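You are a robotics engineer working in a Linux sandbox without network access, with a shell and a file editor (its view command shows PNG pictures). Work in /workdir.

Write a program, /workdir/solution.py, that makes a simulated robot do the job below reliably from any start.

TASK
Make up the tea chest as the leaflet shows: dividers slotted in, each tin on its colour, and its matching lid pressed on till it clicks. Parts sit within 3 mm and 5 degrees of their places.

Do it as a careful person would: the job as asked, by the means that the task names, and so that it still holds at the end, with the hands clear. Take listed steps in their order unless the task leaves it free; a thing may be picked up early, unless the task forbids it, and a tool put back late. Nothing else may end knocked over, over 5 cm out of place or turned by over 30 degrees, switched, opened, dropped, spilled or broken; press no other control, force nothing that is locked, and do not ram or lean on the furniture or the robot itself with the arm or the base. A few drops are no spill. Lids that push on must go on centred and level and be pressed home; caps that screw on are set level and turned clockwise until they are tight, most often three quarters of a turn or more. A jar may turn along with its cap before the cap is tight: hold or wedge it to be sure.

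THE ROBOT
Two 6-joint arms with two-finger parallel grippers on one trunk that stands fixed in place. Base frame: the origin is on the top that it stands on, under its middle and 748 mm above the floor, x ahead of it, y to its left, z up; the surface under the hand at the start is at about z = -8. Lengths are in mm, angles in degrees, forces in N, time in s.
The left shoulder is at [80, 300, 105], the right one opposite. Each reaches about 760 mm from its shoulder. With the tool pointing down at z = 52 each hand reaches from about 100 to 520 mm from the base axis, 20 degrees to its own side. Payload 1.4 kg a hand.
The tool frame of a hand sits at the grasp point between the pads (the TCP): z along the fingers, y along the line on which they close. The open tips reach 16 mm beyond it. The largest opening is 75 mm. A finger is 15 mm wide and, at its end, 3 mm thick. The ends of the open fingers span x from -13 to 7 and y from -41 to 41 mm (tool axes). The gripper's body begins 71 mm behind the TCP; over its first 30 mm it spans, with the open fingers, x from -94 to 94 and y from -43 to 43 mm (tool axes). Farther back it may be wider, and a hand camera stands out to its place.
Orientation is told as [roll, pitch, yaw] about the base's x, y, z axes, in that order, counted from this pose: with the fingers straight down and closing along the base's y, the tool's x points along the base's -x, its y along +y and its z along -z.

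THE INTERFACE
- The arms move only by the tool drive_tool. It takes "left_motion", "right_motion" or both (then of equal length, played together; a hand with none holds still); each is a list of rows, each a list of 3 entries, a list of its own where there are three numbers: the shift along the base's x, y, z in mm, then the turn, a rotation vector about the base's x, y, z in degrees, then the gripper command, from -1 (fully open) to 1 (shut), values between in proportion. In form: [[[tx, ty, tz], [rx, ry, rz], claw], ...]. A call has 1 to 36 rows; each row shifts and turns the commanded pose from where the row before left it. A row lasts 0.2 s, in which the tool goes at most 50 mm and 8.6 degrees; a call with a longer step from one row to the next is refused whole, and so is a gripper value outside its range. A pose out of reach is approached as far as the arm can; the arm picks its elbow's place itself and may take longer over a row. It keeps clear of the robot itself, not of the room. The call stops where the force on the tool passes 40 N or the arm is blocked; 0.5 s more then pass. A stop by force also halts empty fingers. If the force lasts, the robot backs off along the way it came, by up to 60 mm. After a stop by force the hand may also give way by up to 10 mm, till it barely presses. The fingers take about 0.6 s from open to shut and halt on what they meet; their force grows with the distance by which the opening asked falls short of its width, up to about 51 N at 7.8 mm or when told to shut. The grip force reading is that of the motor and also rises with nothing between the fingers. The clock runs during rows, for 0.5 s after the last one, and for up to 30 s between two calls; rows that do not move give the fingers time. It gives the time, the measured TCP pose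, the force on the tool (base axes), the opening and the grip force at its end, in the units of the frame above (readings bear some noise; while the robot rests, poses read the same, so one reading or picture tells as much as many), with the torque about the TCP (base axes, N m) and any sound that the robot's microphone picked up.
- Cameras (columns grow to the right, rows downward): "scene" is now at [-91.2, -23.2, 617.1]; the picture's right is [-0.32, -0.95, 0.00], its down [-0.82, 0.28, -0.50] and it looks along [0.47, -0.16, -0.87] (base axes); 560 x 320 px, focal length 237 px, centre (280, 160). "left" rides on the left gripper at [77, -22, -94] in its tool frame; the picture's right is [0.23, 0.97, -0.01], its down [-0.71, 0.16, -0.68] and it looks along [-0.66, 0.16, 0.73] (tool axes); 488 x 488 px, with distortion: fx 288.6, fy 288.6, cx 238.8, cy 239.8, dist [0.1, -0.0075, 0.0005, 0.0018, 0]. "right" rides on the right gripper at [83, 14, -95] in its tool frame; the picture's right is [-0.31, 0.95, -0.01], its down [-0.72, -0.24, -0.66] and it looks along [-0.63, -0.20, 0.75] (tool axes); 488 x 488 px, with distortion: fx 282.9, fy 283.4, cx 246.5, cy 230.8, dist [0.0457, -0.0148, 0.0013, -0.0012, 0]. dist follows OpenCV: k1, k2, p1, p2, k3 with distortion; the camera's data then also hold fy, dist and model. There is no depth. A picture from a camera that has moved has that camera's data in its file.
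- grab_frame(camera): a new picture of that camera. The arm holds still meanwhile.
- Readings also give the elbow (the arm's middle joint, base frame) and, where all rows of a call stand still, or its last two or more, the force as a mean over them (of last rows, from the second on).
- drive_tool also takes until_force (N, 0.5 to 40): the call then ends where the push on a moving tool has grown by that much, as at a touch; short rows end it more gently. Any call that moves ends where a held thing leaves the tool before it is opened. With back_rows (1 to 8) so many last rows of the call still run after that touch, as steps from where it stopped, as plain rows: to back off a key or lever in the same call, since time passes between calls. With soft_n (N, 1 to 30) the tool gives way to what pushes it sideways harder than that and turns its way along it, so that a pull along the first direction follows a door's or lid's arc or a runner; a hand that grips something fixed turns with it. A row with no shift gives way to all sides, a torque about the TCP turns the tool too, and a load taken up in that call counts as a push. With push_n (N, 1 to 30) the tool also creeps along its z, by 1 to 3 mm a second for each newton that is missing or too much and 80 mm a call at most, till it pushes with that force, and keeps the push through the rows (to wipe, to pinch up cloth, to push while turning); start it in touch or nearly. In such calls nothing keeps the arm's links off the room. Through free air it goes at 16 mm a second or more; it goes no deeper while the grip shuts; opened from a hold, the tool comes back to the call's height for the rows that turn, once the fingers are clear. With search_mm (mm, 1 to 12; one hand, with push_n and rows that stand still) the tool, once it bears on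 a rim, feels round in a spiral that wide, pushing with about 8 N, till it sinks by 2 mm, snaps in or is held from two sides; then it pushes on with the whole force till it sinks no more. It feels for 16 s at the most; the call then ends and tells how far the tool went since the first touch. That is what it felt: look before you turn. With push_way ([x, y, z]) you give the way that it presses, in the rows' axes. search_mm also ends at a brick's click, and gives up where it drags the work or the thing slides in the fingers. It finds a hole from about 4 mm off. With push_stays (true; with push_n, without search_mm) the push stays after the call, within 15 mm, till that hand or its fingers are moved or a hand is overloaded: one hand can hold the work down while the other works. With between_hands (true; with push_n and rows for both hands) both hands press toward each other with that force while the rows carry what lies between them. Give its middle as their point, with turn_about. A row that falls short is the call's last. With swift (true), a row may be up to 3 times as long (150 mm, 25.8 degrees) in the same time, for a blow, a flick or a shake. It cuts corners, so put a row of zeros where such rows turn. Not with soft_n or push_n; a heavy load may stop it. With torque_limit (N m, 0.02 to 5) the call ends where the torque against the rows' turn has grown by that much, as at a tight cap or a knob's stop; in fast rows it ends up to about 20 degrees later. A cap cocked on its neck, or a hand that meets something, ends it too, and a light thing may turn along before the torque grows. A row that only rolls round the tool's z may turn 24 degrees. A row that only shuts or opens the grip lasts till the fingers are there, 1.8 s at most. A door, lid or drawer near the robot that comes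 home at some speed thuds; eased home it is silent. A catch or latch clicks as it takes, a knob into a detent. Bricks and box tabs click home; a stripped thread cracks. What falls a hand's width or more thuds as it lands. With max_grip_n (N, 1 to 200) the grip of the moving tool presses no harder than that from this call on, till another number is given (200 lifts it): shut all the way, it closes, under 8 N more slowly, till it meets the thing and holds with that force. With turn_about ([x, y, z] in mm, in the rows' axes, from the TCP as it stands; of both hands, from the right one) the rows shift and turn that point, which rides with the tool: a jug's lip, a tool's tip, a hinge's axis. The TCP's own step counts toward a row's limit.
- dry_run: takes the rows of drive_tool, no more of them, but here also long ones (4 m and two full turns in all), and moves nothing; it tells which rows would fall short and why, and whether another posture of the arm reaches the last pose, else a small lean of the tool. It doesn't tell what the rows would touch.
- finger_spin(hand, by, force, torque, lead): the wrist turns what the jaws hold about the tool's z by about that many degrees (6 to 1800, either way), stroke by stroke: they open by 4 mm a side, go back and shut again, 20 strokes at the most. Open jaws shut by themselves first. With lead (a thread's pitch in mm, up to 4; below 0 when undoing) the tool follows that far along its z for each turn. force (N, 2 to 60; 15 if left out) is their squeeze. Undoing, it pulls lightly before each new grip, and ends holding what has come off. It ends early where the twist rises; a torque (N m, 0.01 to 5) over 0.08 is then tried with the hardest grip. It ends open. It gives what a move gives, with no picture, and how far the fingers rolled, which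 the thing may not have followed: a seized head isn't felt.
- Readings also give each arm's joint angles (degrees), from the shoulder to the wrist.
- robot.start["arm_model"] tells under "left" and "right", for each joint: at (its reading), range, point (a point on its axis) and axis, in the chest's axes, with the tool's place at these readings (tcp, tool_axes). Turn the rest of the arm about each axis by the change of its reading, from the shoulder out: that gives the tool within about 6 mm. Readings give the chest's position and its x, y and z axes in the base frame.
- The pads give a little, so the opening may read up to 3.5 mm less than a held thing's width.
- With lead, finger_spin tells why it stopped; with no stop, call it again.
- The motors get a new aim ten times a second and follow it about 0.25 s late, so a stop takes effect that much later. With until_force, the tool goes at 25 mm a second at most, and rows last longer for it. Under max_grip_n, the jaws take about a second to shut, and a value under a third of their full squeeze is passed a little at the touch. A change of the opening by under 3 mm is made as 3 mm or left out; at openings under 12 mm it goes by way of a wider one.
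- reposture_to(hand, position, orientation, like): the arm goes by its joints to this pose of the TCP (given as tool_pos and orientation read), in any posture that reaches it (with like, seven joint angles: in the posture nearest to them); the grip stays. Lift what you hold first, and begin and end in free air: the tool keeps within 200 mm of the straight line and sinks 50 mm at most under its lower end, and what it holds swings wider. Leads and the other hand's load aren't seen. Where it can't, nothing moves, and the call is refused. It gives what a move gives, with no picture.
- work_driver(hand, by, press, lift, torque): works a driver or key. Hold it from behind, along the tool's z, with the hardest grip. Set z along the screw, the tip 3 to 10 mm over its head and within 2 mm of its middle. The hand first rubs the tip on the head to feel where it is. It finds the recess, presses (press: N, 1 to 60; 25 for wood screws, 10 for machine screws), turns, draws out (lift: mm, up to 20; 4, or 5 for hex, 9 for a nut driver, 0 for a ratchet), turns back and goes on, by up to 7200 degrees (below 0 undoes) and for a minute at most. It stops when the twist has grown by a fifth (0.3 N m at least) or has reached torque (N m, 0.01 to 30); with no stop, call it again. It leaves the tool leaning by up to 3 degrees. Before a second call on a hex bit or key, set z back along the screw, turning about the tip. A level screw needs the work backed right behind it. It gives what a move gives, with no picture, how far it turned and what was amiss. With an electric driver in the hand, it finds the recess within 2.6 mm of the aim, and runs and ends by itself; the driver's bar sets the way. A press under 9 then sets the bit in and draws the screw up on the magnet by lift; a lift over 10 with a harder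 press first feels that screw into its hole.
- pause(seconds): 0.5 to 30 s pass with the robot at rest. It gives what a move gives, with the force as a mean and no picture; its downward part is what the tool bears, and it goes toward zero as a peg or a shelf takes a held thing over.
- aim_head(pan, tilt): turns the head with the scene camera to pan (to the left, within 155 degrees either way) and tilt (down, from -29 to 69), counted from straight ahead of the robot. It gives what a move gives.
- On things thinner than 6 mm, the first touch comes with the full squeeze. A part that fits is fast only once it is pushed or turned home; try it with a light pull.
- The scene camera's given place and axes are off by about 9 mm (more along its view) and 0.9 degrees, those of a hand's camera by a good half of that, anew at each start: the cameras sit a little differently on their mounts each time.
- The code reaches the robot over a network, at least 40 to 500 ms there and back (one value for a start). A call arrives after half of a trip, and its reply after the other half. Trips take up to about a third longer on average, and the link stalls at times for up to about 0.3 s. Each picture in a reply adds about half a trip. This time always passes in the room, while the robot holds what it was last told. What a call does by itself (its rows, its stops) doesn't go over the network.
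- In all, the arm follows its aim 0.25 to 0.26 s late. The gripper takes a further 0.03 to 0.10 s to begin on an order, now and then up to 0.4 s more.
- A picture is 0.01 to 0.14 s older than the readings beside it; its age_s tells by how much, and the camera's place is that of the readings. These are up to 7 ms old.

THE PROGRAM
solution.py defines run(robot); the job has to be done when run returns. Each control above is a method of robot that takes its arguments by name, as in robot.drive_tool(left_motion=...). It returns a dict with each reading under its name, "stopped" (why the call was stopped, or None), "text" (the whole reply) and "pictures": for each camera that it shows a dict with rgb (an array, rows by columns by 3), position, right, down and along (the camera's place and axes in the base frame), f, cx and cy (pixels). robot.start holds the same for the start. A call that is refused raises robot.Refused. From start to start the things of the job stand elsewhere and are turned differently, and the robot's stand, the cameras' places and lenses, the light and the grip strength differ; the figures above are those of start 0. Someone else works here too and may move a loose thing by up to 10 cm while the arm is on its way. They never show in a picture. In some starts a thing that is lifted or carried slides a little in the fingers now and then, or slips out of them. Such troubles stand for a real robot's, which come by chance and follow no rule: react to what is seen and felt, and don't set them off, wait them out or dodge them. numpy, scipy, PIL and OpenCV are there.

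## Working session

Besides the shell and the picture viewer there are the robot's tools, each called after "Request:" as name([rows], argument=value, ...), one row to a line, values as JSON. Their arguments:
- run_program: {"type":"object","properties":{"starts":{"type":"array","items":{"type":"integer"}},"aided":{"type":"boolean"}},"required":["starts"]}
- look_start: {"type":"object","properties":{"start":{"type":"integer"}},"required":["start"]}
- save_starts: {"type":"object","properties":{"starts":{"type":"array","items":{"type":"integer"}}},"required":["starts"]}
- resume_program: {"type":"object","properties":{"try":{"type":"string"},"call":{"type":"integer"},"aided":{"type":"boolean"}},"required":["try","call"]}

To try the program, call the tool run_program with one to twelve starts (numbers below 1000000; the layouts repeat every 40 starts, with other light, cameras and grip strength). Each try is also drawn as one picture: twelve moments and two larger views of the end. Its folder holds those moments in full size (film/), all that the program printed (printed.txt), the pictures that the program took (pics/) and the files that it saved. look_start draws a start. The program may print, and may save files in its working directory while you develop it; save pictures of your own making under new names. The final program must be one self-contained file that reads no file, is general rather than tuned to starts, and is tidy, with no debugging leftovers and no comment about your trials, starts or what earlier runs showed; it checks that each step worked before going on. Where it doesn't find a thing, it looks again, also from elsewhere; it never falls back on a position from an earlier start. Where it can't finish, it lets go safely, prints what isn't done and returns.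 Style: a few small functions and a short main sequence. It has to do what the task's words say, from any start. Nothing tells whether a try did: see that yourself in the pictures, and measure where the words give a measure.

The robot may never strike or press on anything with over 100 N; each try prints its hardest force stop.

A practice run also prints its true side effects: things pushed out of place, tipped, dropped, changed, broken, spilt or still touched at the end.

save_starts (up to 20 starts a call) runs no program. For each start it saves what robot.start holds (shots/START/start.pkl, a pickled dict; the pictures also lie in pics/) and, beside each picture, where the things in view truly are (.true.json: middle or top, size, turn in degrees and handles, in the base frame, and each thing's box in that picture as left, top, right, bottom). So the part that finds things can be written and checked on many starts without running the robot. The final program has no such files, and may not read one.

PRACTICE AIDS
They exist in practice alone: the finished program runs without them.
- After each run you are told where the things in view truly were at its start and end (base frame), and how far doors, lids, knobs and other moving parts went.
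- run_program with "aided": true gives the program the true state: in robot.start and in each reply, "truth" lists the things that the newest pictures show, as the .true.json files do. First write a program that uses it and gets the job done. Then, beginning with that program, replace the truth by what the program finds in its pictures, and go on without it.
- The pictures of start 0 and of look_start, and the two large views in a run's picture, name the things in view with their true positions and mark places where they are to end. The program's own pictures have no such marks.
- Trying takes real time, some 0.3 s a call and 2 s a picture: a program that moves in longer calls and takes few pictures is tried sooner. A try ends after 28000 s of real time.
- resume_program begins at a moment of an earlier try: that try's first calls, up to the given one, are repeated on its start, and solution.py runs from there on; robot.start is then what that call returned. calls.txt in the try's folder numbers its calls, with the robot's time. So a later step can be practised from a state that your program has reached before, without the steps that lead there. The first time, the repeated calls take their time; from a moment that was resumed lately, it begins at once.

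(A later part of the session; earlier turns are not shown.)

```bash
cd /workdir/src; cat s4_find.py s5_arm.py
```

```text
from s3_parts import *  #DEV


# ---------------------------------------------------------------- finding things

COLOURS = ["red", "orange", "yellow", "green", "blue", "purple", "white", "black"]
# Chroma and brightness of these paints on the side of a standing tin; see tint.
PAINTS = [0.65, 0.68, 0.76, 0.36, 0.45, 0.28, 0.05, 0.02] * np.exp(1j * np.radians([3, 29, 49, 120, -147, -76, 40, 40]))
SHADES = np.array([-0.88, -0.68, -0.53, -0.97, -0.85, -0.75, -0.2, -1.15])
WOOD_HUE = 39 * DEGREE


def find_chest(view):
    """Searches the head camera's picture for the pale floor within dark walls, then fits the chest's edges."""
    solids = SHAPES["chest"][0]
    floor = lattice([-5, 15, 48], np.linspace(-100, 100, 15), [0])
    groups = [(floor, 1.0)] + [(oblong(INNER_X + out, INNER_Y + out, z, 12.0)[:, :3], light) for out, z, light in
                               ((3.5, 32, 0.1), (0, 18, 0.0), (7, 16, 0.0), (18, -5, 0.5), (45, -5, 0.6))]
    pattern = np.vstack([np.c_[points, np.full(len(points), light)] for points, light in groups])
    pattern = pattern[~hidden(np.array([-490.0, 0, 610]), pattern[:, :3], solids, -0.1)]
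    places, yaws = lattice(np.arange(250, 600, 7), np.arange(-420, 421, 7), [10]), np.arange(-50, 51, 5) * DEGREE
    brightness, matches = cv2.GaussianBlur(view.lab[..., 0], (0, 0), 1.0), []
    for yaw in yaws:
        seen = sample(brightness, view.project(places[:, None] + pattern[:, :3] @ rz(yaw).T))
        matches.append(unit(seen - seen.mean(1, keepdims=True)) @ unit(pattern[:, 3] - pattern[:, 3].mean()))
    best_yaw, best_place = np.unravel_index(np.argmax(matches), np.shape(matches))
    chest = Thing("chest", frame(places[best_place], rz(yaws[best_yaw])))
    along_view = np.r_[25 * unit(chest.middle - view.eye), 0, 0, 0]
    return chest.fitted(view, np.c_[doubt_of(4, np.array([0.7, 0.7, 2])), along_view])


def board_margin(local):
    """How far points in the chest's frame lie inside the edge of the board."""
    return (BOARD_HALF - np.abs(local[..., :2] - [BOARD_X, 0])).min(-1)


def on_ground(chest, local):
    return chest.at(np.concatenate([local[..., :2], np.where(board_margin(local) > 0, BOARD, TABLE)[..., None]], -1))


def board_grey(view, chest):
    """The colour in which this camera renders the grey board."""
    points = chest.at(lattice(np.arange(-195, 95, 10), np.r_[-350:-130:10, 135:350:10], [BOARD]))
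    return np.median(sample(view.rgb, view.project(points[view.shows(points)])), 0)


def tint(view, rgb):
    """Chroma, as a complex number, and brightness of colours in this view, both relative to the board."""
    red, green, blue = np.moveaxis(np.log((rgb / view.grey + 0.08) / 1.08), -1, 0)
    return red - (green + blue) / 2 + 0.866j * (green - blue), (red + green + blue) / 3


def tin_band(tin, eye, heights):
    """Points on the side of the tin that faces the eye: a row for each height."""
    local = tin.local(eye)
    around = rz(np.arctan2(local[1], local[0]) + np.linspace(-1, 1, 9))[..., 0] * TIN_RADIUS
    return tin.at(around + np.multiply.outer(heights, UP)[:, None])


def colour_misfits(view, points, vividness=1.3, light=0.65):
    """How badly the points match each of COLOURS; paint that faces up looks more vivid and lighter than PAINTS."""
    chroma, brightness = tint(view, sample(view.rgb, view.project(points)))
    size = np.abs(PAINTS) * vividness
    error = (np.median(chroma.real) + 1j * np.median(chroma.imag)) * np.exp(-1j * np.angle(PAINTS)) - size
    errors = error.real / (0.05 + 0.25 * size), error.imag / (0.05 + 0.04 * size), (np.median(brightness) - SHADES - light) / 0.3
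    return 3 * np.log1p(np.square(errors).sum(0) / 6)


def read_colour(view, thing, screens=()):
    """Adds what this picture tells of the thing's colour. Seen at a grazing angle, the paint fades."""
    along = unit(thing.local(view.eye) - HEIGHT[thing.kind] / 2 * UP)[2]
    if thing.kind == "tin":
        points = tin_band(thing, view.eye, np.array([7, 39, 41.5, 44])).reshape(-1, 3)
        fade, upward = np.clip(4 * abs(along) - 3, 0, 1) ** 1.5, 0.6 * np.sin(lean(thing.pose))
    else:
        points = thing.at(lattice(*[np.linspace(-11, 11, 4)] * 2, [LID_HEIGHT * (along > 0)]))
        fade, upward = np.clip(1.2 - 2 * abs(along), 0, 1), 1.0
    shown = view.shows(points) & ~hidden(view.eye, points, screens, 1.5)
    if thing.kind in ROUND and shown.sum() > 5:
        weight = (1.02 - fade) ** 2 * shown.mean() * 250 / length(view.eye - thing.middle)
        misfits = colour_misfits(view, points[shown], (1 - 0.66 * fade) * (1 + 0.35 * upward), 0.45 * fade + 0.65 * upward)
        thing.readings = thing.readings + np.r_[misfits, 1] * weight


def flipped(thing):
    return thing.posed(thing.pose @ frame(thing.height * UP, rx(np.pi)))


def paint_match(view, tin):
    """How much more the colour changes at the ends of the tin's painted body than from one end of it to the other."""
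    lab = sample(view.lab, view.project(tin_band(tin, view.eye, np.array([-2.5, 2.5, TIN_BODY - 2.5, TIN_BODY + 3]))))
    foot, body, neck = np.median(length(np.diff(lab, axis=0)), 1)
    return (neck + 0.3 * min(foot, neck)) / (body + 3)


def both_ways_round(view, tin):
    """A lying tin with its neck at either end, shifted along itself till its body covers the paint."""
    ways = [max((way.posed(way.pose @ frame(shift * UP)) for shift in np.arange(-12, 13, 1.5)),
                key=lambda guess: paint_match(view, guess)) for way in (tin, flipped(tin))]
    return [way for way in ways if paint_match(view, way) > 1.2]


def stencil(kind):
    """Outline samples of a part about its middle, as seen from the side of +x, +y and +z."""
    top = HEIGHT[kind] / 2
    if kind in ROUND:
        radius = ROUND[kind][0]
        foot = ring(-top * UP, radius, 20)
        edges = [ring(top * UP, radius - 1.5 * (kind == "tin"), 20), foot[foot[:, 0] > 0]]
        return np.vstack(edges + [line((0, y, -top), (0, y, top), 7.0) for y in (radius, -radius)])
    end, half = DIVIDER_HALF[kind], DIVIDER_THICK / 2
    edges = [line((-end, -s * half, s * top), (end, -s * half, s * top), end / 6.5) for s in (1, -1)]
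    return np.vstack(edges + [line((s * end, -s * half, -top), (s * end, -s * half, top), 6.0) for s in (1, -1)])


def ways_to_rest(kind):
    """The heights that the middle of a loose part may have, each with the axes that go with it."""
    count = {"lid": 10, "tin": 14, "short": 24, "long": 48}[kind]
    yaws = rz(np.arange(count) * np.pi / count)
    return [(HEIGHT[kind] / 2, yaws[:1] if kind in ROUND else yaws), (Thing(kind, None).width / 2, yaws @ rx(np.pi / 2))]


class Finder:
    """Searches one picture for parts."""

    def __init__(self, view):
        self.view = view
        lab = cv2.GaussianBlur(view.lab, (0, 0), 0.8)
        du, dv = (cv2.Sobel(lab, cv2.CV_32F, *order, scale=1 / 8) for order in ((1, 0), (0, 1)))
        tensor = cv2.GaussianBlur(np.dstack([(du * du).sum(2), (du * dv).sum(2), (dv * dv).sum(2)]), (0, 0), 1.3)
        self.contrast = np.dstack([tensor / (tensor[..., :1] + tensor[..., 2:] + 1.3 ** 2), view.usable])
        self.busy = cv2.blur(self.contrast[..., 0] + self.contrast[..., 2], (75, 75))
        chroma, brightness = tint(view, cv2.GaussianBlur(view.rgb, (0, 0), 1.0))
        chroma = chroma * np.exp(-1j * WOOD_HUE)
        brown = np.abs(chroma.imag) < 0.04 + 0.22 * chroma.real
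        self.wood = cv2.dilate(np.float32(brown & (chroma.real > 0.25)), np.ones((3, 3)))
        self.tea = np.float32(brown & (np.abs(chroma.real - 0.3) < 0.2) & (brightness < -0.2))

    def outline_scores(self, kind, places, axes):
        """How well the edges of a part with these axes match the picture if its middle is at each of the places."""
        edges, eye = STENCILS[kind], (self.view.eye - places) @ axes
        if kind in ROUND:
            facing = axes @ rz(np.arctan2(eye[:, 1], eye[:, 0])) * np.c_[np.ones((len(eye), 2)), np.sign(eye[:, 2])][:, None]
        else:
            facing = axes * np.sign(eye)[:, None]
        pixels, ahead = (self.view.project(places[:, None] + Thing.scale * local @ facing.transpose(0, 2, 1))
                         for local in (edges[:, :3], edges[:, :3] + edges[:, 3:6]))
        u, v = np.moveaxis(unit(ahead - pixels), -1, 0)
        uu, uv, vv, usable = np.moveaxis(sample(self.contrast, pixels), -1, 0)
        across = uu * v * v - 2 * uv * u * v + vv * u * u
        return ((1.5 * across - 0.5 * (uu + vv)) * usable + 0.3 * (1 - usable)).mean(1)

    def material(self, kind, places, axes):
        """The share of a divider that looks like wood, of a tin's mouth that looks like tea, or of a lid that doesn't."""
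        if kind in DIVIDER_HALF:
            image, points = self.wood, lattice(np.linspace(-0.92, 0.92, 12) * DIVIDER_HALF[kind], [0], [-8, 12])
        elif kind == "tin" and axes[2, 2] > 0.7:
            image, points = self.tea, ring((TIN_HEIGHT / 2 - 2) * UP, 9, 6)[:, :3]
        elif kind == "lid":
            image, points = 1 - self.tea, ring(0 * UP, 9, 6)[:, :3]
        else:
            return np.ones(len(places))
        pixels = self.view.project(places[:, None] + Thing.scale * points @ axes.T)
        return np.maximum(sample(image, pixels), 0.7 * (1 - sample(self.view.usable, pixels))).mean(1)

    def guesses(self, kind, ground, count):
        """The best matches for one kind of part that rests on any of the ground points."""
        found = []
        for height, turns in ways_to_rest(kind):
            places = ground + height * Thing.scale * UP
            places = places[self.view.shows(places)]
            places = places[sample(self.busy if kind in ROUND else self.wood, self.view.project(places)) > 0.08]
            for axes in turns:
                likely = places[self.material(kind, places, axes) > 0.7]
                if len(likely):
                    scores = self.outline_scores(kind, likely, axes)
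                    found += [(score, place, axes) for score, place in zip(scores[scores > 0.5], likely[scores > 0.5])]
        kept = []
        for score, place, axes in sorted(found, key=lambda match: -match[0])[:600]:
            if not any(length(place - other.middle) < 22 and abs(axes[2, 2] - other.pose[2, 2]) < 0.5 for other in kept):
                kept.append(Thing(kind, frame(place - axes[:, 2] * HEIGHT[kind] * Thing.scale / 2, axes), score))
        return kept[:count]


STENCILS = {kind: stencil(kind) for kind in ("long", "short", "tin", "lid")}


def wary_fit(view, thing, likely, possible, screens):
    """Fits the thing within the likely doubt, or within the possible one if that matches clearly better."""
    found = thing.fitted(view, likely, screens, 2)
    if possible is not None and found.score < 0.8:
        other = thing.fitted(view, possible, screens, 5)
        if other.score > found.score + 0.07:
            return other
    return found


def resting_fit(view, thing, shift, screens=(), may_lean=True):
    """Fits a part that rests on something level or leans on an edge."""
    level, leaning = (doubt_of(np.array([shift, shift, rise]), np.array([tilt, tilt, 4]), thing.pose[:3, 3] - thing.middle)
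                      for rise, tilt in ((0.5, 0.3), (1.5, 9)))
    return wary_fit(view, thing, level, leaning if may_lean else None, screens)


def runs_on(view, divider):
    """Whether the long edges of a supposed divider go on past one of its ends."""
    end, half = DIVIDER_HALF[divider.kind], DIVIDER_THICK / 2
    upper = sorted(lattice([0], [-half, half], [0, DIVIDER_HEIGHT]), key=lambda corner: -divider.at(corner)[2])[:2]
    for side in (1, -1):
        edges = np.vstack([line(divider.at(c + [side * (end + 6), 0, 0]), divider.at(c + [side * (end + 20), 0, 0])) for c in upper])
        if edge_peaks(view, edges, 1)[1].max(1).mean() > 0.62:
            return True
    return False


def telling(thing, eyes):
    """From which of the eyes the thing shows enough of its shape to be told from others."""
    way = np.abs(unit(thing.local(eyes) - HEIGHT[thing.kind] / 2 * UP))
    if thing.kind == "tin":
        return (way[..., 2] > 0.22) & (way[..., 2] < 0.97)
    return way[..., 2] > 0.45 if thing.kind == "lid" else way[..., 1] > 0.15


def well_seen(view, thing):
    """Whether the thing lies within the picture and shows from a telling side."""
    share = view.shows(thing.cloud()).mean()
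    if thing.kind in ROUND:
        return share > 0.9 and telling(thing, view.eye)
    ends = thing.at(lattice([-1.03, 1.03], [0], [0.2, 0.9]) * [DIVIDER_HALF[thing.kind], 0, DIVIDER_HEIGHT])
    return share > 0.7 and view.shows(ends).all() and telling(thing, view.eye)


def fixtures(chest):
    """Solids for the leaflet, the arms' feet and the head's pole."""
    leaflet = chest.solids([(False, frame((116, 0, TABLE), ry(30 * DEGREE)) @ frame((10, 0, 160)), np.array([10, 222, 160]))])
    feet = [solid for y in (300, -300) for solid in (block((14, y - 110, -30), (98, y + 110, 20)), drum(52, -30, 150, 60, y))]
    return leaflet + feet + [drum(52, -30, 25), drum(32, -30, 600, -8)]
from s4_find import *  #DEV


# ---------------------------------------------------------------- driving an arm

FRICTION = np.array([0.6, 1.55, 1.1, 1.0, 1.0, 0.9]) * DEGREE
STIFFNESS = np.array([80, 80, 80, 10, 10, 10]) * 1000.0


class Arm:
    """One arm. Its joints are given as they truly stand; bias and base tell how its readings differ from that.

    Friction holds a joint till its aim leads it by some angle. The leads that steady moves need and the kicks that
    short pulses need, one for each way, are learnt as the arm moves."""

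    def __init__(self, robot, hand):
        self.robot, self.hand = robot, hand
        self.bias, self.base = np.zeros(6), np.eye(4)
        self.mount = undo(read_pose(robot.start, hand)) @ View(robot.start["pictures"][hand]).pose
        self.grey = np.full(3, 0.5)
        self.leads, self.kicks = np.array([-FRICTION, FRICTION]), np.array([FRICTION, FRICTION]) * 1.4
        self.claw, self.held, self.clicked = -1.0, None, False
        self.bound_for, self.dead_ends = np.eye(4), []
        self.read(robot.start)
        self.aim = self.motors

    def read(self, reply):
        self.reply, self.opening, self.motors = reply, reply[self.hand + "_opening"], read_joints(reply, self.hand)
        self.clicked |= "click" in reply["text"] or "snap" in reply["text"]

    @property
    def q(self):
        return self.motors + self.bias

    @property
    def tool(self):
        return self.tool_at(self.q)

    @property
    def load(self):
        """The held thing in the base frame."""
        return self.held.posed(self.tool @ self.held.pose)

    @property
    def slack(self):
        """The aim at which no joint pulls against its friction."""
        return self.motors + self.leads.mean(0)

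    def tool_at(self, q):
        return self.base @ forward(self.hand, q)[0]

    def joints_for(self, tool):
        return inverse(self.hand, undo(self.base) @ tool)

    def wake(self):
        """Makes the commanded pose known, since rows only tell its changes."""
        reply = self.robot.pause(seconds=0.5)
        self.aim = read_joints(reply, self.hand)
        position, orientation, joints = (reply[self.hand + name] for name in ("_tool_pos", "_orientation", "_joint angles"))
        try:
            self.read(self.robot.reposture_to(hand=self.hand, position=position, orientation=orientation, like=joints))
        except self.robot.Refused:
            self.read(reply)

    def send(self, aims):
        """Commands the motors to the aims, one row each unless the step is too long for that."""
        aims = np.clip(aims, JOINT_LOW + DEGREE, JOINT_HIGH - DEGREE)
        poses, rows = forward(self.hand, np.vstack([self.aim, aims]))[0], []
        for step in map(offset, poses, poses[1:]):
            count = int(max(length(step[:3]) / 48, length(step[3:]) / (8.3 * DEGREE))) + 1
            rows += [[(step[:3] / count).tolist(), (step[3:] / count / DEGREE).tolist(), self.claw]] * count
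        self.aim = aims[-1]
        for first in range(0, len(rows), 36):
            self.read(self.robot.drive_tool(**{self.hand + "_motion": rows[first:first + 36]}))
            if self.reply["stopped"] or "out of reach" in self.reply["text"]:
                reason = self.reply["stopped"] or "a pose was out of reach"
                self.dead_ends.append(self.bound_for)
                self.wake()
                raise Setback(reason)

    def follow(self, path, learn=0.7):
        """Moves along the joint path, each joint led against its friction, and leaves the joints slack at its end."""
        path = np.clip(np.vstack([self.q, path]) - self.bias, JOINT_LOW + 2.5 * DEGREE, JOINT_HIGH - 2.5 * DEGREE)
        ways = np.sign(np.diff(path, axis=0)) * (np.ptp(path, axis=0) > 0.12 * DEGREE)
        aims = path[1:] + self.leads.mean(0) + ways * np.ptp(self.leads, axis=0) / 2
        self.send([*aims, aims[-1], aims[-1], path[-1] + self.leads.mean(0)])
        missed = np.clip(path[-1] - self.motors, -0.5 * DEGREE, 0.5 * DEGREE)
        self.leads = np.clip(self.leads + learn * missed * [ways[-1] < 0, ways[-1] > 0],
                             [-2 * FRICTION, -0.2 * FRICTION], [0.2 * FRICTION, 2 * FRICTION])

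    def glide(self, waypoints, step=22.0, learn=0.5):
        """Moves through the joint waypoints with a soft start and end; step is the mean length of a row."""
        knots = np.vstack([self.q, waypoints])
        marks = np.r_[0, np.cumsum(length(np.diff(knots, axis=0) * [400, 300, 200, 160, 200, 130]) + 1e-6)]
        shares = np.linspace(0, np.pi, int(marks[-1] / step + np.sqrt(marks[-1]) / 4) + 2)[1:]
        path = [np.interp((1 - np.cos(shares)) / 2 * marks[-1], marks, joint) for joint in knots.T]
        self.follow(np.transpose(path), learn)

    def slide(self, tool, learn=0.6):
        """Moves the tool slowly along a straight line."""
        start, twist = self.tool, offset(self.tool, tool)
        self.glide([self.joints_for(nudged(start, share * twist)) for share in (0.25, 0.5, 0.75, 1.0)], 9.0, learn)

    def sink(self, depth):
        """Lowers the tool by the shoulder alone, so that friction keeps the other joints exactly where they are."""
        self.glide(self.q - np.eye(6)[1] * depth / jacobian(self.hand, self.q, self.tool[:3, 3])[2, 1], 3.0, 0.0)

    def pulse(self, turns):
        """Turns joints by fractions of a degree: a short kick moves them less than a steady lead would."""
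        before, slack, ways = self.motors, self.slack, np.array([turns < 0, turns > 0])
        self.send([slack + np.sign(turns) * (self.kicks * ways).sum(0) + turns * [2, 1.2, 1.2, 1.7, 1.9, 1.9], slack + turns])
        short = (turns - self.motors + before) * np.sign(turns)
        self.kicks = np.clip(self.kicks + 0.9 * short * ways, 0.5 * FRICTION, 2.6 * FRICTION)

    def settle(self, tool, across=0.8, height=2.0, yaw=1.0, point=np.zeros(3)):
        """Brings a point of the tool to its place in the given pose, to within so many mm and degrees."""
        joints, ways = [1, 3, 4, 5], [0, 1, 2, 5]
        for attempt in range(14):
            here = self.tool @ frame(point)
            twist = offset(here, tool @ frame(point))
            if attempt < 3 and (length(twist[:3]) > 4.5 or length(twist[3:5]) > 1.2 * DEGREE):
                self.slide(tool)
                continue
            turns = np.linalg.solve(jacobian(self.hand, self.q, here[:3, 3])[np.ix_(ways, joints)], twist[ways])
            turns *= np.abs(turns) > [height / 400, across / 260, across / 190, yaw * DEGREE]
            if not turns.any():
                return
            self.pulse(np.clip(turns, -DEGREE, DEGREE) @ np.eye(6)[joints])

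    def press(self, force, point):
        """Bears straight down on what lies just under this point of the tool, then eases off."""
        lever = jacobian(self.hand, self.q, move(self.tool, point))[2]
        touching = self.slack + np.eye(6)[1] * (np.ptp(self.leads[:, 1]) / 2 - 4.0 / lever[1])
        ramp = np.r_[0, 0, np.linspace(0, 1, int(force / 4) + 2), 1, 1]
        self.send(touching - np.outer(ramp, force * lever / STIFFNESS))
        self.send(np.linspace(self.aim, self.slack, 4)[1:])

    def set_jaws(self, opening):
        self.claw = float(np.clip(1 - 2 * opening / 76, -1, 1))
        self.send([self.aim] * 2)

    def look(self, past_fingers=True):
        view = View(self.robot.grab_frame(camera=self.hand)["pictures"][self.hand])
        view.pose, view.grey = self.tool @ self.mount, self.grey
        if past_fingers:
            view.mask_own_hand(self.tool, self.opening)
        return view

    def would_show(self, cameras, points, reach, steepness, margin=4):
        """For each camera pose, which of the points would show beside the fingers, near and from steeply enough above."""
        view = View(self.robot.start["pictures"][self.hand])
        view.pose = np.eye(4)
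        view.mask_own_hand(undo(self.mount), self.opening)
        view.usable = cv2.erode(view.usable, np.ones((2 * margin + 1,) * 2), borderValue=0)
        ways = points - cameras[:, None, :3, 3]
        return view.shows(ways @ cameras[:, :3, :3]) & (length(ways) < reach) & (unit(ways)[..., 2] < -steepness)

    def measure_mount(self, view):
        """Where the camera sits on the hand, by the open fingers in its picture, and how well they matched."""
        doubt = doubt_of(7, 0.3, self.tool[:3, 3] - view.eye)
        found, share = fit(view, lambda pose: carried(pose, finger_edges(self.opening)), self.tool, doubt, 8)
        return undo(found) @ view.pose, share


def joint_margin(q):
    return np.minimum(q - JOINT_LOW, JOINT_HIGH - q).min(-1)


def ball_gap(tools, balls, solids, far):
    """The least gap between the solids and balls that ride on the tool, for each of its poses."""
    centres = balls[:, :3] @ np.swapaxes(tools[..., :3, :3], -1, -2) + tools[..., None, :3, 3]
    return np.minimum((distance(centres, solids, far + balls[:, 3].max()) - balls[:, 3]).min(-1), far)


def body_gap(arm, q, opening, solids, far=30.0):
    """The least gap that the arm, short of its fingers, keeps from the solids and its camera from its upper arm."""
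    (centres, radii), tools = link_balls(arm.hand, q), arm.tool_at(q)
    links = (distance(centres[..., 4:, :], solids, far + radii.max()) - radii[4:]).min(-1)
    own = (length(centres[..., :7, :] - (tools @ arm.mount)[..., None, :3, 3]) - radii[:7]).min(-1) - 20
    return np.minimum(np.minimum(links, own), ball_gap(tools, hand_balls(opening, arm.mount[:3, 3]), solids, far))


def keep_out_gap(arm, q, opening):
    """The gap between the hand and the room round the arms' feet and the head's pole that the robot will not enter."""
    solids = [drum(85, -30, 600)]
    for x, y, _ in map(arm_base, SIDE):
        solids += [block((x - 52, y - 122, -30), (x + 52, y + 122, 48)), drum(70, -30, 150, x, y)]
    balls = np.vstack([finger_balls(opening), hand_balls(opening, arm.mount[:3, 3]) - [0, 0, 0, 5]])
    return ball_gap(forward(arm.hand, q - arm.bias)[0], balls, solids, 30.0)


def arm_gap(arm, q, solids, far=30.0):
    """The least gap between the solids and the whole arm with what it holds."""
    balls = finger_balls(arm.opening)
    if arm.held:
        balls = np.vstack([balls, np.pad(arm.held.cloud()[::2], ((0, 0), (0, 1)))])
    return np.minimum(ball_gap(arm.tool_at(q), balls, solids, far), body_gap(arm, q, arm.opening, solids, far))
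```

```bash
cd /workdir/src; cat s6_room.py s7_plan.py
```

```text
from s5_arm import *  #DEV


# ---------------------------------------------------------------- the workplace

class Seat:
    """A place in the chest, and the part that fills it once it is in."""

    def __init__(self, kind, position, yaw=0.0, colour=None, below=None):
        self.kind, self.position, self.yaw, self.colour, self.below = kind, position, yaw, colour, below
        self.name = f"{COLOURS[colour]} {kind}" if kind in ROUND else f"{kind} divider"
        self.thing, self.done, self.clicked = None, False, False
        self.outlook, self.allowance = None, np.zeros(3)

    def goal(self, chest):
        return Thing(self.kind, frame(chest.at(self.position), chest.pose[:3, :3] @ rz(self.yaw)))


def leaflet_steps(colours):
    """The seats in the leaflet's order: dividers, then tins, then lids, the back row before the front row."""
    dividers = [Seat("long", (0, 0, 0), np.pi / 2)]
    dividers += [Seat("short", (0, y, 0), below=dividers[0]) for y in (-PITCH, 0, PITCH)]
    tins = [Seat("tin", (*cell, 0), colour=colour) for cell, colour in zip(CELLS, colours)]
    return dividers + tins + [Seat("lid", (*tin.position[:2], LID_SEAT), colour=tin.colour, below=tin) for tin in tins]


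class Bench:
    """The two arms and what is known of the things before them."""

    def __init__(self, robot):
        self.arms = [Arm(robot, hand) for hand in SIDE]
        self.busy, self.loose, self.seats = None, [], []
        Thing.scale = 1.0
        view = View(robot.start["pictures"]["scene"])
        self.chest = find_chest(view)
        ray = self.chest.pose[:3, 3] - view.eye
        Thing.scale = (10.0 - view.eye[2]) / ray[2]
        self.chest.pose = frame(view.eye + Thing.scale * ray, rz(rotvec(self.chest.pose[:3, :3])[2]))
        self.places = on_ground(self.chest, lattice(np.arange(-440, 270, 30), np.arange(-600, 601, 30))) + 15 * UP
        self.places = self.places[distance(self.places, fixtures(self.chest) + self.chest.solids([CHEST_HULL])) > 10]
        self.interest = 1 / (1 + length((self.chest.local(self.places)[:, :2] + [50, 0]) / [230, 500]) ** 6)

    def empty_seats(self):
        return [seat for seat in self.seats if not seat.thing]

    def lose(self, thing):
        """Forgets where the thing was, and makes the places round there worth another look."""
        self.loose = [other for other in self.loose if other is not thing]
        self.interest += thing.sure * (0.01 + 1 / (1 + length((self.places - thing.middle)[:, :2] / 120) ** 6))

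    def parts(self, but=None):
        return [thing for thing in self.loose + [seat.thing for seat in self.seats] if thing and thing is not but]

    def obstacles(self, but=None):
        board = np.array([[BOARD_X - BOARD_HALF[0], -BOARD_HALF[1], -99], [BOARD_X + BOARD_HALF[0], BOARD_HALF[1], BOARD]])
        racks = [block((x - 10, y - 9, BOARD), (x + 10, y + 9, BOARD + 13)) for x, y in RACK_FEET]
        ground = self.chest.solids([block((-900, -900, -99), (900, 900, TABLE)), block(*board)])
        return ground, self.chest.solids(racks) + fixtures(self.chest) + solids_of([self.chest] + self.parts(but))

    def skyline(self):
        """Solids that hold everything that may stand on the table."""
        return fixtures(self.chest) + self.chest.solids([block((-900, -900, -99), (900, 900, 62))])

    def travel(self, arm, goal):
        """Takes the arm to the goal joints through free air."""
        def hoisted(q, rise, pull):
            tool = arm.tool_at(q)
            inward = unit((arm_base(arm.hand) - tool[:3, 3]) * [1, 1, 0])
            lifted = frame(max(self.chest.pose[2, 3] + rise - tool[2, 3], 0) * UP + pull * inward) @ tool
            return np.clip(arm.joints_for(lifted), JOINT_LOW + 5 * DEGREE, JOINT_HIGH - 5 * DEGREE)
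        routes, gaps = [], []
        for pull, rise in itertools.product((0, 50, -60, 110), (105, 140, 170, 200)):
            routes.append([hoisted(q, rise, pull) for q in (arm.q, goal)])
            gaps.append(arm_gap(arm, np.linspace(*routes[-1], 16), self.skyline()).min())
            if gaps[-1] > 18:
                break
        arm.glide(routes[int(np.argmax(gaps))] + [goal], 20.0 if arm.held else 30.0)

    def park(self, arm):
        swing = rz(SIDE[arm.hand] * 60 * DEGREE)
        self.travel(arm, arm.joints_for(frame(arm_base(arm.hand) + swing @ [210, 0, 45], swing @ DOWN)))

    def use(self, arm):
        """Gives this arm the room over the table."""
        if arm is not self.busy:
            other = self.arms[1 - self.arms.index(arm)]
            if other is not self.busy:
                other.wake()
            self.park(other)
            arm.wake()
            self.busy = arm

    def outlooks(self, arm):
        """Joints with which the hand is safely over the table, and the poses that its camera then has."""
        low, high = np.array([[-110, -35, 20, 130, -45, -105], [110, 60, 140, 195, 45, 105]]) * DEGREE
        q = RANDOM.uniform(low, high, (40000, 6))
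        q[:, 3] -= q[:, 1] + q[:, 2]
        x, y, z = self.chest.local(arm.tool_at(q)[:, :3, 3]).T
        q = q[(joint_margin(q) > 7 * DEGREE) & (np.abs(x + 100) < 280) & (np.abs(y) < 520) & (z > 110) & (z < 210)]
        q = q[arm_gap(arm, q, self.skyline(), 45.0) > 35]
        return q, arm.tool_at(q) @ arm.mount

    def sight_chest(self, view, shift=2.0, degrees=0.35, screens=(), rounds=3):
        """The chest where this picture shows it, going by its own edges and those of its finished dividers."""
        rigid = [self.chest] + [seat.thing for seat in self.seats if seat.done and seat.kind in DIVIDER_HALF]
        edges = [thing.edges(view.eye, solids_of(other for other in [self.chest] + self.parts() if other is not thing) + list(screens))
                 for thing in rigid]
        edges = carried(undo(self.chest.pose), np.vstack(edges[:1] + [some[::3] for some in edges[1:]]))
        doubt = doubt_of(shift, degrees, self.chest.pose[:3, 3] - view.eye)
        return Thing("chest", *fit(view, lambda pose: carried(pose, edges), self.chest.pose, doubt, rounds))


# ---------------------------------------------------------------- calibrating

def chest_outlooks(bench, arm, count=7):
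    """Postures, as unlike each other as may be, in which the hand's camera sees the chest."""
    q, cameras = bench.outlooks(arm)
    shown = arm.would_show(cameras, bench.chest.at(lattice([-55, 0, 55], np.linspace(-115, 115, 7), [10])), 400, 0.5).mean(1)
    q = q[shown >= min(0.85, np.sort(shown)[-25])]
    chosen = [q[length(q - q.mean(0)).argmax()]]
    while len(chosen) < count:
        chosen.append(q[length((q[:, None] - chosen) * [2, 1.5, 1, 1, 1, 0.7]).min(1).argmax()])
    return sorted(chosen, key=lambda joints: joints[5])


def adjust(bench, sightings):
    """The least-squares fit of the chest's pose, the kit's scale and the arms' errors to sightings of the chest."""
    per_arm = np.r_[np.array([0.3, 0.3, 0.3, 3, 2, 2.5, 0.5, 0.5, 0.5]) * DEGREE, 8, 6, 3, 0.3 * DEGREE, 0.3 * DEGREE]
    spread = np.r_[30, 30, 30, 3 * DEGREE, 0.04, per_arm, per_arm]
    chest, scale, mounts = bench.chest.pose, Thing.scale, [arm.mount for arm in bench.arms]

    def misfit(state):
        values = state * spread
        bench.chest.pose, Thing.scale = nudged(chest, np.r_[values[:3], 0, 0, values[3]]), scale + values[4]
        for arm, mount, own in zip(bench.arms, mounts, values[5:].reshape(2, -1)):
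            arm.bias, arm.mount = own[:6], frame(axes=turn(own[6:9])) @ mount
            arm.base = nudged(frame(arm_base(arm.hand)), np.r_[own[9:], 0]) @ frame(-arm_base(arm.hand))
        errors = [offset(bench.chest.pose, arm.tool_at(motors + arm.bias) @ arm.mount @ frame(place * Thing.scale, axes))
                  for arm, motors, place, axes in sightings]
        return np.r_[state, np.ravel(errors / np.repeat([0.7, 0.2 * DEGREE], 3))]
    return misfit(least_squares(misfit, np.zeros(len(spread)), loss="soft_l1", f_scale=2.0, max_nfev=25).x)


def calibrate(bench):
    """Looks at the chest in several postures of each arm; works out the arms' errors, the kit's size and its colours."""
    shots = []
    for arm in bench.arms:
        bench.use(arm)
        mounts = []
        for q in chest_outlooks(bench, arm):
            bench.travel(arm, q)
            view = arm.look(past_fingers=False)
            mounts.append(arm.measure_mount(view))
            shots.append((arm, arm.motors, view))
        best = max(share for _, share in mounts)
        arm.mount = nudged(arm.mount, np.median([offset(arm.mount, mount) for mount, share in mounts if share > best - 0.1], 0))
    for shift, degrees in ((9, 2), (3, 0.7)):
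        sightings, seen = [], []
        for arm, motors, view in shots:
            view.pose = arm.tool_at(motors + arm.bias) @ arm.mount
            view.mask_own_hand(arm.tool_at(motors + arm.bias), arm.opening)
            chest = bench.sight_chest(view, shift, degrees, rounds=8)
            if chest.score > 0.68:
                pose = undo(view.pose) @ chest.pose
                sightings.append((arm, motors, pose[:3, 3] / Thing.scale, pose[:3, :3]))
                seen.append((arm, view, chest))
        if min(sum(arm is which for which, _, _ in seen) for arm in bench.arms) < 2:
            raise Setback("the chest was not found")
        adjust(bench, sightings)
    for arm in bench.arms:
        arm.grey = np.median([board_grey(view, chest) for which, view, chest in seen if which is arm], 0)
    bench.seats = leaflet_steps(dot_colours(seen))


def dot_colours(seen):
    """The colour that is marked on the floor of each cell."""
    misfits = np.zeros((len(DOTS), len(COLOURS)))
    for (arm, view, chest), (cell, dot) in itertools.product(seen, enumerate(DOTS)):
        view.grey, points = arm.grey, chest.at(ring(dot, 7.0, 12)[:, :3])
        if (view.shows(points) & ~hidden(view.eye, points + UP, chest.solids())).all():
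            misfits[cell] += colour_misfits(view, points)
    return linear_sum_assignment(misfits)[1]


# ---------------------------------------------------------------- taking stock

# For each kind, standing and on its side: the score from which a match is believed, and its start over rival matches.
LEAST_SCORE = {"long": (0.68, 0.6), "short": (0.65, 0.62), "tin": (0.58, 0.6), "lid": (0.64, 0.75)}
HEAD_START = {"long": (0.25, 0.15), "short": (0.1, 0.05), "tin": (0.2, 0.15), "lid": (0.0, -0.12)}


def stock(bench):
    """The loose part for each empty seat, as far as it has been found."""
    seats, things = bench.empty_seats(), [thing for thing in bench.loose if thing.sure]
    misfits = np.full((len(seats), len(things) + len(seats)), 4.5)
    for (row, seat), (column, thing) in itertools.product(enumerate(seats), enumerate(things)):
        way = length(thing.middle - bench.chest.at(seat.position))
        wrong = thing.misfits[seat.colour] if seat.kind in ROUND else (way / 630) ** 2
        misfits[row, column] = wrong + 2 * (1 - thing.score) if thing.kind == seat.kind else 9.0
    return {seats[row]: things[column] for row, column in zip(*linear_sum_assignment(misfits)) if column < len(things)}


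def rank(thing):
    return thing.score + HEAD_START[thing.kind][thing.on_side] + 0.3 * thing.sure


def clash(one, other):
    """Whether the two would take up the same room."""
    return any(distance(a.middle, b.solids()) < 10 or distance(a.cloud(), b.solids()).min() < -5 for a, b in ((one, other), (other, one)))


def refit(bench, view, thing, shift=3.0):
    """The loose thing where this picture shows it."""
    screens = solids_of([bench.chest] + [other for other in bench.parts() if other.sure and length(other.middle - thing.middle) > 30])
    may_lean = abs(board_margin(bench.chest.local(thing.middle))) < 30 or abs(np.sin(2 * lean(thing.pose))) > 0.1
    found = resting_fit(view, thing, shift, screens, may_lean)
    read_colour(view, found, screens)
    return found


def appraise(bench, finder, guess):
    """The refitted guess, scored by both its fine edges and its rough outline."""
    guesses = both_ways_round(finder.view, guess) if guess.kind == "tin" and guess.on_side else [guess]
    if not guesses:
        return Thing(guess.kind, guess.pose)
    thing = max((refit(bench, finder.view, guess) for guess in guesses), key=rank)
    thing.sure = well_seen(finder.view, thing) or guess.sure
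    thing.score = (thing.score + finder.outline_scores(thing.kind, thing.middle[None], thing.pose[:3, :3])[0]) / 2
    return thing


def believable(finder, thing):
    if thing.kind in DIVIDER_HALF and (finder.material(thing.kind, thing.middle[None], thing.pose[:3, :3]) < 0.88
                                       or runs_on(finder.view, thing)):
        return False
    if thing.kind == "tin" and thing.on_side and paint_match(finder.view, thing) < 1.3:
        return False
    return thing.score > LEAST_SCORE[thing.kind][thing.on_side]


def scan(bench, view, reach=480.0):
    """Brings the list of loose parts up to date with a picture."""
    chest = bench.chest
    view.mask_solids(fixtures(chest) + chest.solids([CHEST_HULL]) + solids_of(seat.thing for seat in bench.seats if seat.thing))
    ground = on_ground(chest, lattice(np.arange(-460, 290, 4), np.arange(-620, 621, 4)))
    ground = ground[(length(ground - view.eye) < reach) & (unit(ground - view.eye)[:, 2] < -0.42)]
    finder, confirmed = Finder(view), []
    for old in list(bench.loose):
        screened = hidden(view.eye, old.cloud(), solids_of(other for other in bench.parts(old) if other.sure)).mean()
        if well_seen(view, old) and length(ground - old.middle).min() < 32 and screened < 0.1:
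            new = appraise(bench, finder, old)
            if believable(finder, new) or (old.sure and new.score > LEAST_SCORE[new.kind][new.on_side] - 0.08):
                old.pose, old.readings, old.score, old.sure = new.pose, new.readings, (old.score + new.score) / 2, True
                confirmed.append(old)
            else:
                bench.lose(old)
    guesses = [guess for kind in sorted({seat.kind for seat in bench.empty_seats()})
               for guess in finder.guesses(kind, ground, 14 if kind in ROUND else 5)
               if view.shows(guess.cloud()).mean() > 0.55 and not any(old.score > 0.75 and clash(guess, old) for old in confirmed)]
    fresh = [thing for thing in (appraise(bench, finder, guess) for guess in guesses) if believable(finder, thing)]
    kept, claimed = [], np.zeros(view.usable.shape, bool)
    for thing in sorted(bench.loose + fresh, key=rank, reverse=True):
        pixels = view.hull(thing.cloud()) * view.usable > 0
        if not any(clash(thing, other) for other in kept) and (thing not in fresh or claimed[pixels].mean() < 0.35):
            kept.append(thing)
            claimed |= pixels
    bench.loose = kept


def take_stock(bench, looks):
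    """Looks over the table, the likeliest places first, till a part is known for every empty seat."""
    outlooks, tried = {}, []
    for _ in range(looks):
        found = stock(bench)
        wanted = {seat.kind for seat in bench.empty_seats() if seat not in found}
        if not wanted:
            return
        glimpses = [thing for thing in bench.loose if not thing.sure and thing.kind in wanted and thing not in tried][:1]
        tried, choices = tried + glimpses, []
        for arm in bench.arms:
            if arm not in outlooks:
                arm.set_jaws(12.0)
                q, cameras = bench.outlooks(arm)
                outlooks[arm] = q, cameras, arm.would_show(cameras, bench.places, 420, 0.6, 25)
            q, cameras, shown = outlooks[arm]
            gain = shown @ bench.interest * (1.0 if arm is bench.busy else 0.4)
            for glimpse in glimpses:
                gain *= 1 + 3 * telling(glimpse, cameras[:, :3, 3]) * arm.would_show(cameras, glimpse.cloud()[::6], 400, 0.55, 10).all(1)
            choices.append((gain.max(), arm, q[gain.argmax()], shown[gain.argmax()]))
        _, arm, q, shown = max(choices, key=lambda choice: choice[0])
        bench.use(arm)
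        bench.travel(arm, q)
        bench.interest[shown] *= 0.2
        scan(bench, arm.look())
from s6_room import *  #DEV


# ---------------------------------------------------------------- choosing grips

PAD = np.array([-1.0, 0.0, 9.0])
TIP_HEIGHT = {"long": 21.0, "short": 21.0, "tin": 40.0, "lid": 1.2}
TILTS = np.array([-55, -45, -35, -25, -15, -7, 0, 6, 12, 17, 22, 27, 32, 38, 45, 52, 58]) * DEGREE
GRIP_PLACES = {"long": (0, 28.5, -28.5), "short": (-22, 32), "tin": (0,), "lid": (0,)}
REGRIP_COST, NO_WAY = 2.5, 1e3


def grips(kind):
    """Tool poses in the part's frame, tilted more or less about the line on which the fingers close."""
    depths = 7 * np.cos(TILTS) + np.maximum(7.3 * np.sin(TILTS), -3.9 * np.sin(TILTS))
    return np.array([frame(Thing.scale * np.array([place, 0, TIP_HEIGHT[kind]]) + depth * UP, ry(-tilt) @ DOWN) @ frame(-PAD)
                     for place in GRIP_PLACES[kind] for tilt, depth in zip(TILTS, depths)])


def spins(kind, count=24):
    """The turns about its own z that leave a part as it is."""
    count = count if kind in ROUND else 2
    return frame(axes=rz(np.arange(count) * 2 * np.pi / count))


def backed_off(tools, way):
    """The tool drawn back, halfway between straight up and along its fingers."""
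    return frame(way * unit(UP - tools[..., :3, 2])) @ tools


def pose_costs(arm, tools, width, obstacles):
    """How awkward it is to take up or set down a thing this wide with the tool in each of the poses."""
    ground, solids = obstacles
    q = arm.joints_for(np.array([tools, raised(tools, 22), raised(tools, 60), backed_off(tools, 50)]))
    margin = joint_margin(q - arm.bias).min(0) / DEGREE
    slant = np.arccos(np.clip(-tools[..., 2, 2], -1, 1)) / DEGREE
    costs, possible = np.full(margin.shape, NO_WAY), (margin > 3) & (slant < 64)
    if possible.any():
        q, fingers = q[:, possible], finger_balls(width + 9)
        beside = ball_gap(arm.tool_at(q), fingers, solids, 8.0).min(0)
        below = ball_gap(tools[possible], fingers, ground, 8.0)
        body = body_gap(arm, q, width + 9, ground + solids).min(0)
        body = np.minimum(body, 8 + keep_out_gap(arm, q, width + 9).min(0))
        costs[possible] = ((slant[possible] / 24) ** 2 + (6 / margin[possible]) ** 2 + (15 * DEGREE / q[0, :, 2]) ** 2
                           + ((8 - beside) / 7) ** 4 + (np.maximum(22 - body, 0) / 13) ** 3 + 0.1 * q[0, :, 5] ** 2
                           + NO_WAY * ((beside < -3) | (below < -3.5) | (body < 1)))
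    for dead_end in arm.dead_ends:
        costs += 6 * np.exp(-(((tools - dead_end) / [0.7, 0.7, 0.7, 45]) ** 2).sum((-2, -1)))
    return costs


def grip_costs(bench, thing, obstacles):
    """For each arm and each grip, the cost at the best spin of the thing."""
    tools = thing.pose @ spins(thing.kind) @ grips(thing.kind)[:, None]
    return np.array([pose_costs(arm, tools, thing.width, obstacles).min(1) for arm in bench.arms])


def best_spin(arm, thing, grip, obstacles, like=None):
    """The tool's pose in the thing's frame for this grip, spun the handiest way or much like a given pose."""
    options = spins(thing.kind, 72) @ grip
    costs = pose_costs(arm, thing.pose @ options, thing.width, obstacles)
    if costs.min() >= NO_WAY:
        raise Setback("there is no room for the hand")
    if like is not None:
        costs += 3 * length((thing.pose @ options - like)[:, :3, 1])
    arm.bound_for = thing.pose @ options[costs.argmin()]
    return options[costs.argmin()]


def free_spots(bench, kind, solids, count=8):
    """Level places with room for a part: first those that both arms reach well, then those handy for either."""
    local = lattice(np.arange(-330, 100, 12), np.arange(-520, 521, 12))
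    room = DIVIDER_HALF.get(kind, 30.0)
    spots = on_ground(bench.chest, local[np.abs(board_margin(local)) > 34])
    gaps = distance(spots + 8 * UP, solids)
    spots, gaps = spots[gaps > min(room + 8, 42)], gaps[gaps > min(room + 8, 42)]
    reaches = np.array([length((spots - arm_base(hand))[:, :2]) for hand in SIDE])
    chosen = []
    for awkward in itertools.islice(itertools.cycle([reaches.max(0), np.abs(reaches[0] - 300), reaches.max(0), np.abs(reaches[1] - 300)]), count):
        taken = sum(1e3 * (length(spots - spot) < 60) for spot in chosen)
        chosen.append(spots[np.argmin(awkward - 2 * np.minimum(gaps, 70) + taken)])
    return chosen


def stopovers(bench, thing, solids):
    """Batches of poses in which the thing could be set down for a new grip: standing, then on its side."""
    spots = free_spots(bench, thing.kind, solids)
    yaws = bench.chest.pose[:3, :3] @ rz(np.arange(8) * np.pi / 4)
    standing = [thing.posed(frame(spot, yaw)) for spot in spots for yaw in yaws[:1 if thing.kind in ROUND else 4]]
    yield [stop for stop in standing if distance(stop.cloud(), solids).min() > 8]
    if thing.kind in ROUND:
        yield [thing.posed(frame(spot + thing.width / 2 * UP, yaw @ rx(np.pi / 2)) @ frame(-thing.height / 2 * UP))
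               for spot in spots[:4] for yaw in yaws]


def resting_place(bench, arm):
    """The handiest free place for what the arm holds."""
    obstacles, options = bench.obstacles(), spins(arm.held.kind) @ undo(arm.held.pose)
    return min(itertools.chain(*stopovers(bench, arm.held, obstacles[1])),
               key=lambda place: pose_costs(arm, place.pose @ options, place.width, obstacles).min() + 9 * place.on_side)


def plan(bench, thing, seat):
    """The first leg of the cheapest way to the seat: the arm, the grip, and the stopover if one is needed."""
    obstacles = bench.obstacles(thing)
    places = [seat.goal(bench.chest), thing]
    costs = [grip_costs(bench, place, obstacles) for place in places]
    costs[0] *= 1.5
    for batch in itertools.chain([[]], stopovers(bench, thing, obstacles[1])):
        places += batch
        costs += [grip_costs(bench, place, obstacles) for place in batch]
        legs = np.array(costs)[:, None] + np.array(costs) + REGRIP_COST
        onward = np.r_[0.0, np.full(len(places) - 1, np.inf)]
        for _ in range(3):
            onward = np.minimum(onward, (legs.min((2, 3)) + onward).min(1))
        if onward[1] < min(costs[0].min() + costs[1].min() + REGRIP_COST * (2 + 2 * bool(batch)), NO_WAY):
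            break
    if onward[1] >= NO_WAY:
        raise Setback("no grip leads to the seat")
    onward[1] = np.inf
    stop, arm, grip = np.unravel_index(np.argmin(legs[1] + onward[:, None, None]), legs[1].shape)
    return bench.arms[arm], grips(thing.kind)[grip], places[stop] if stop else None
```

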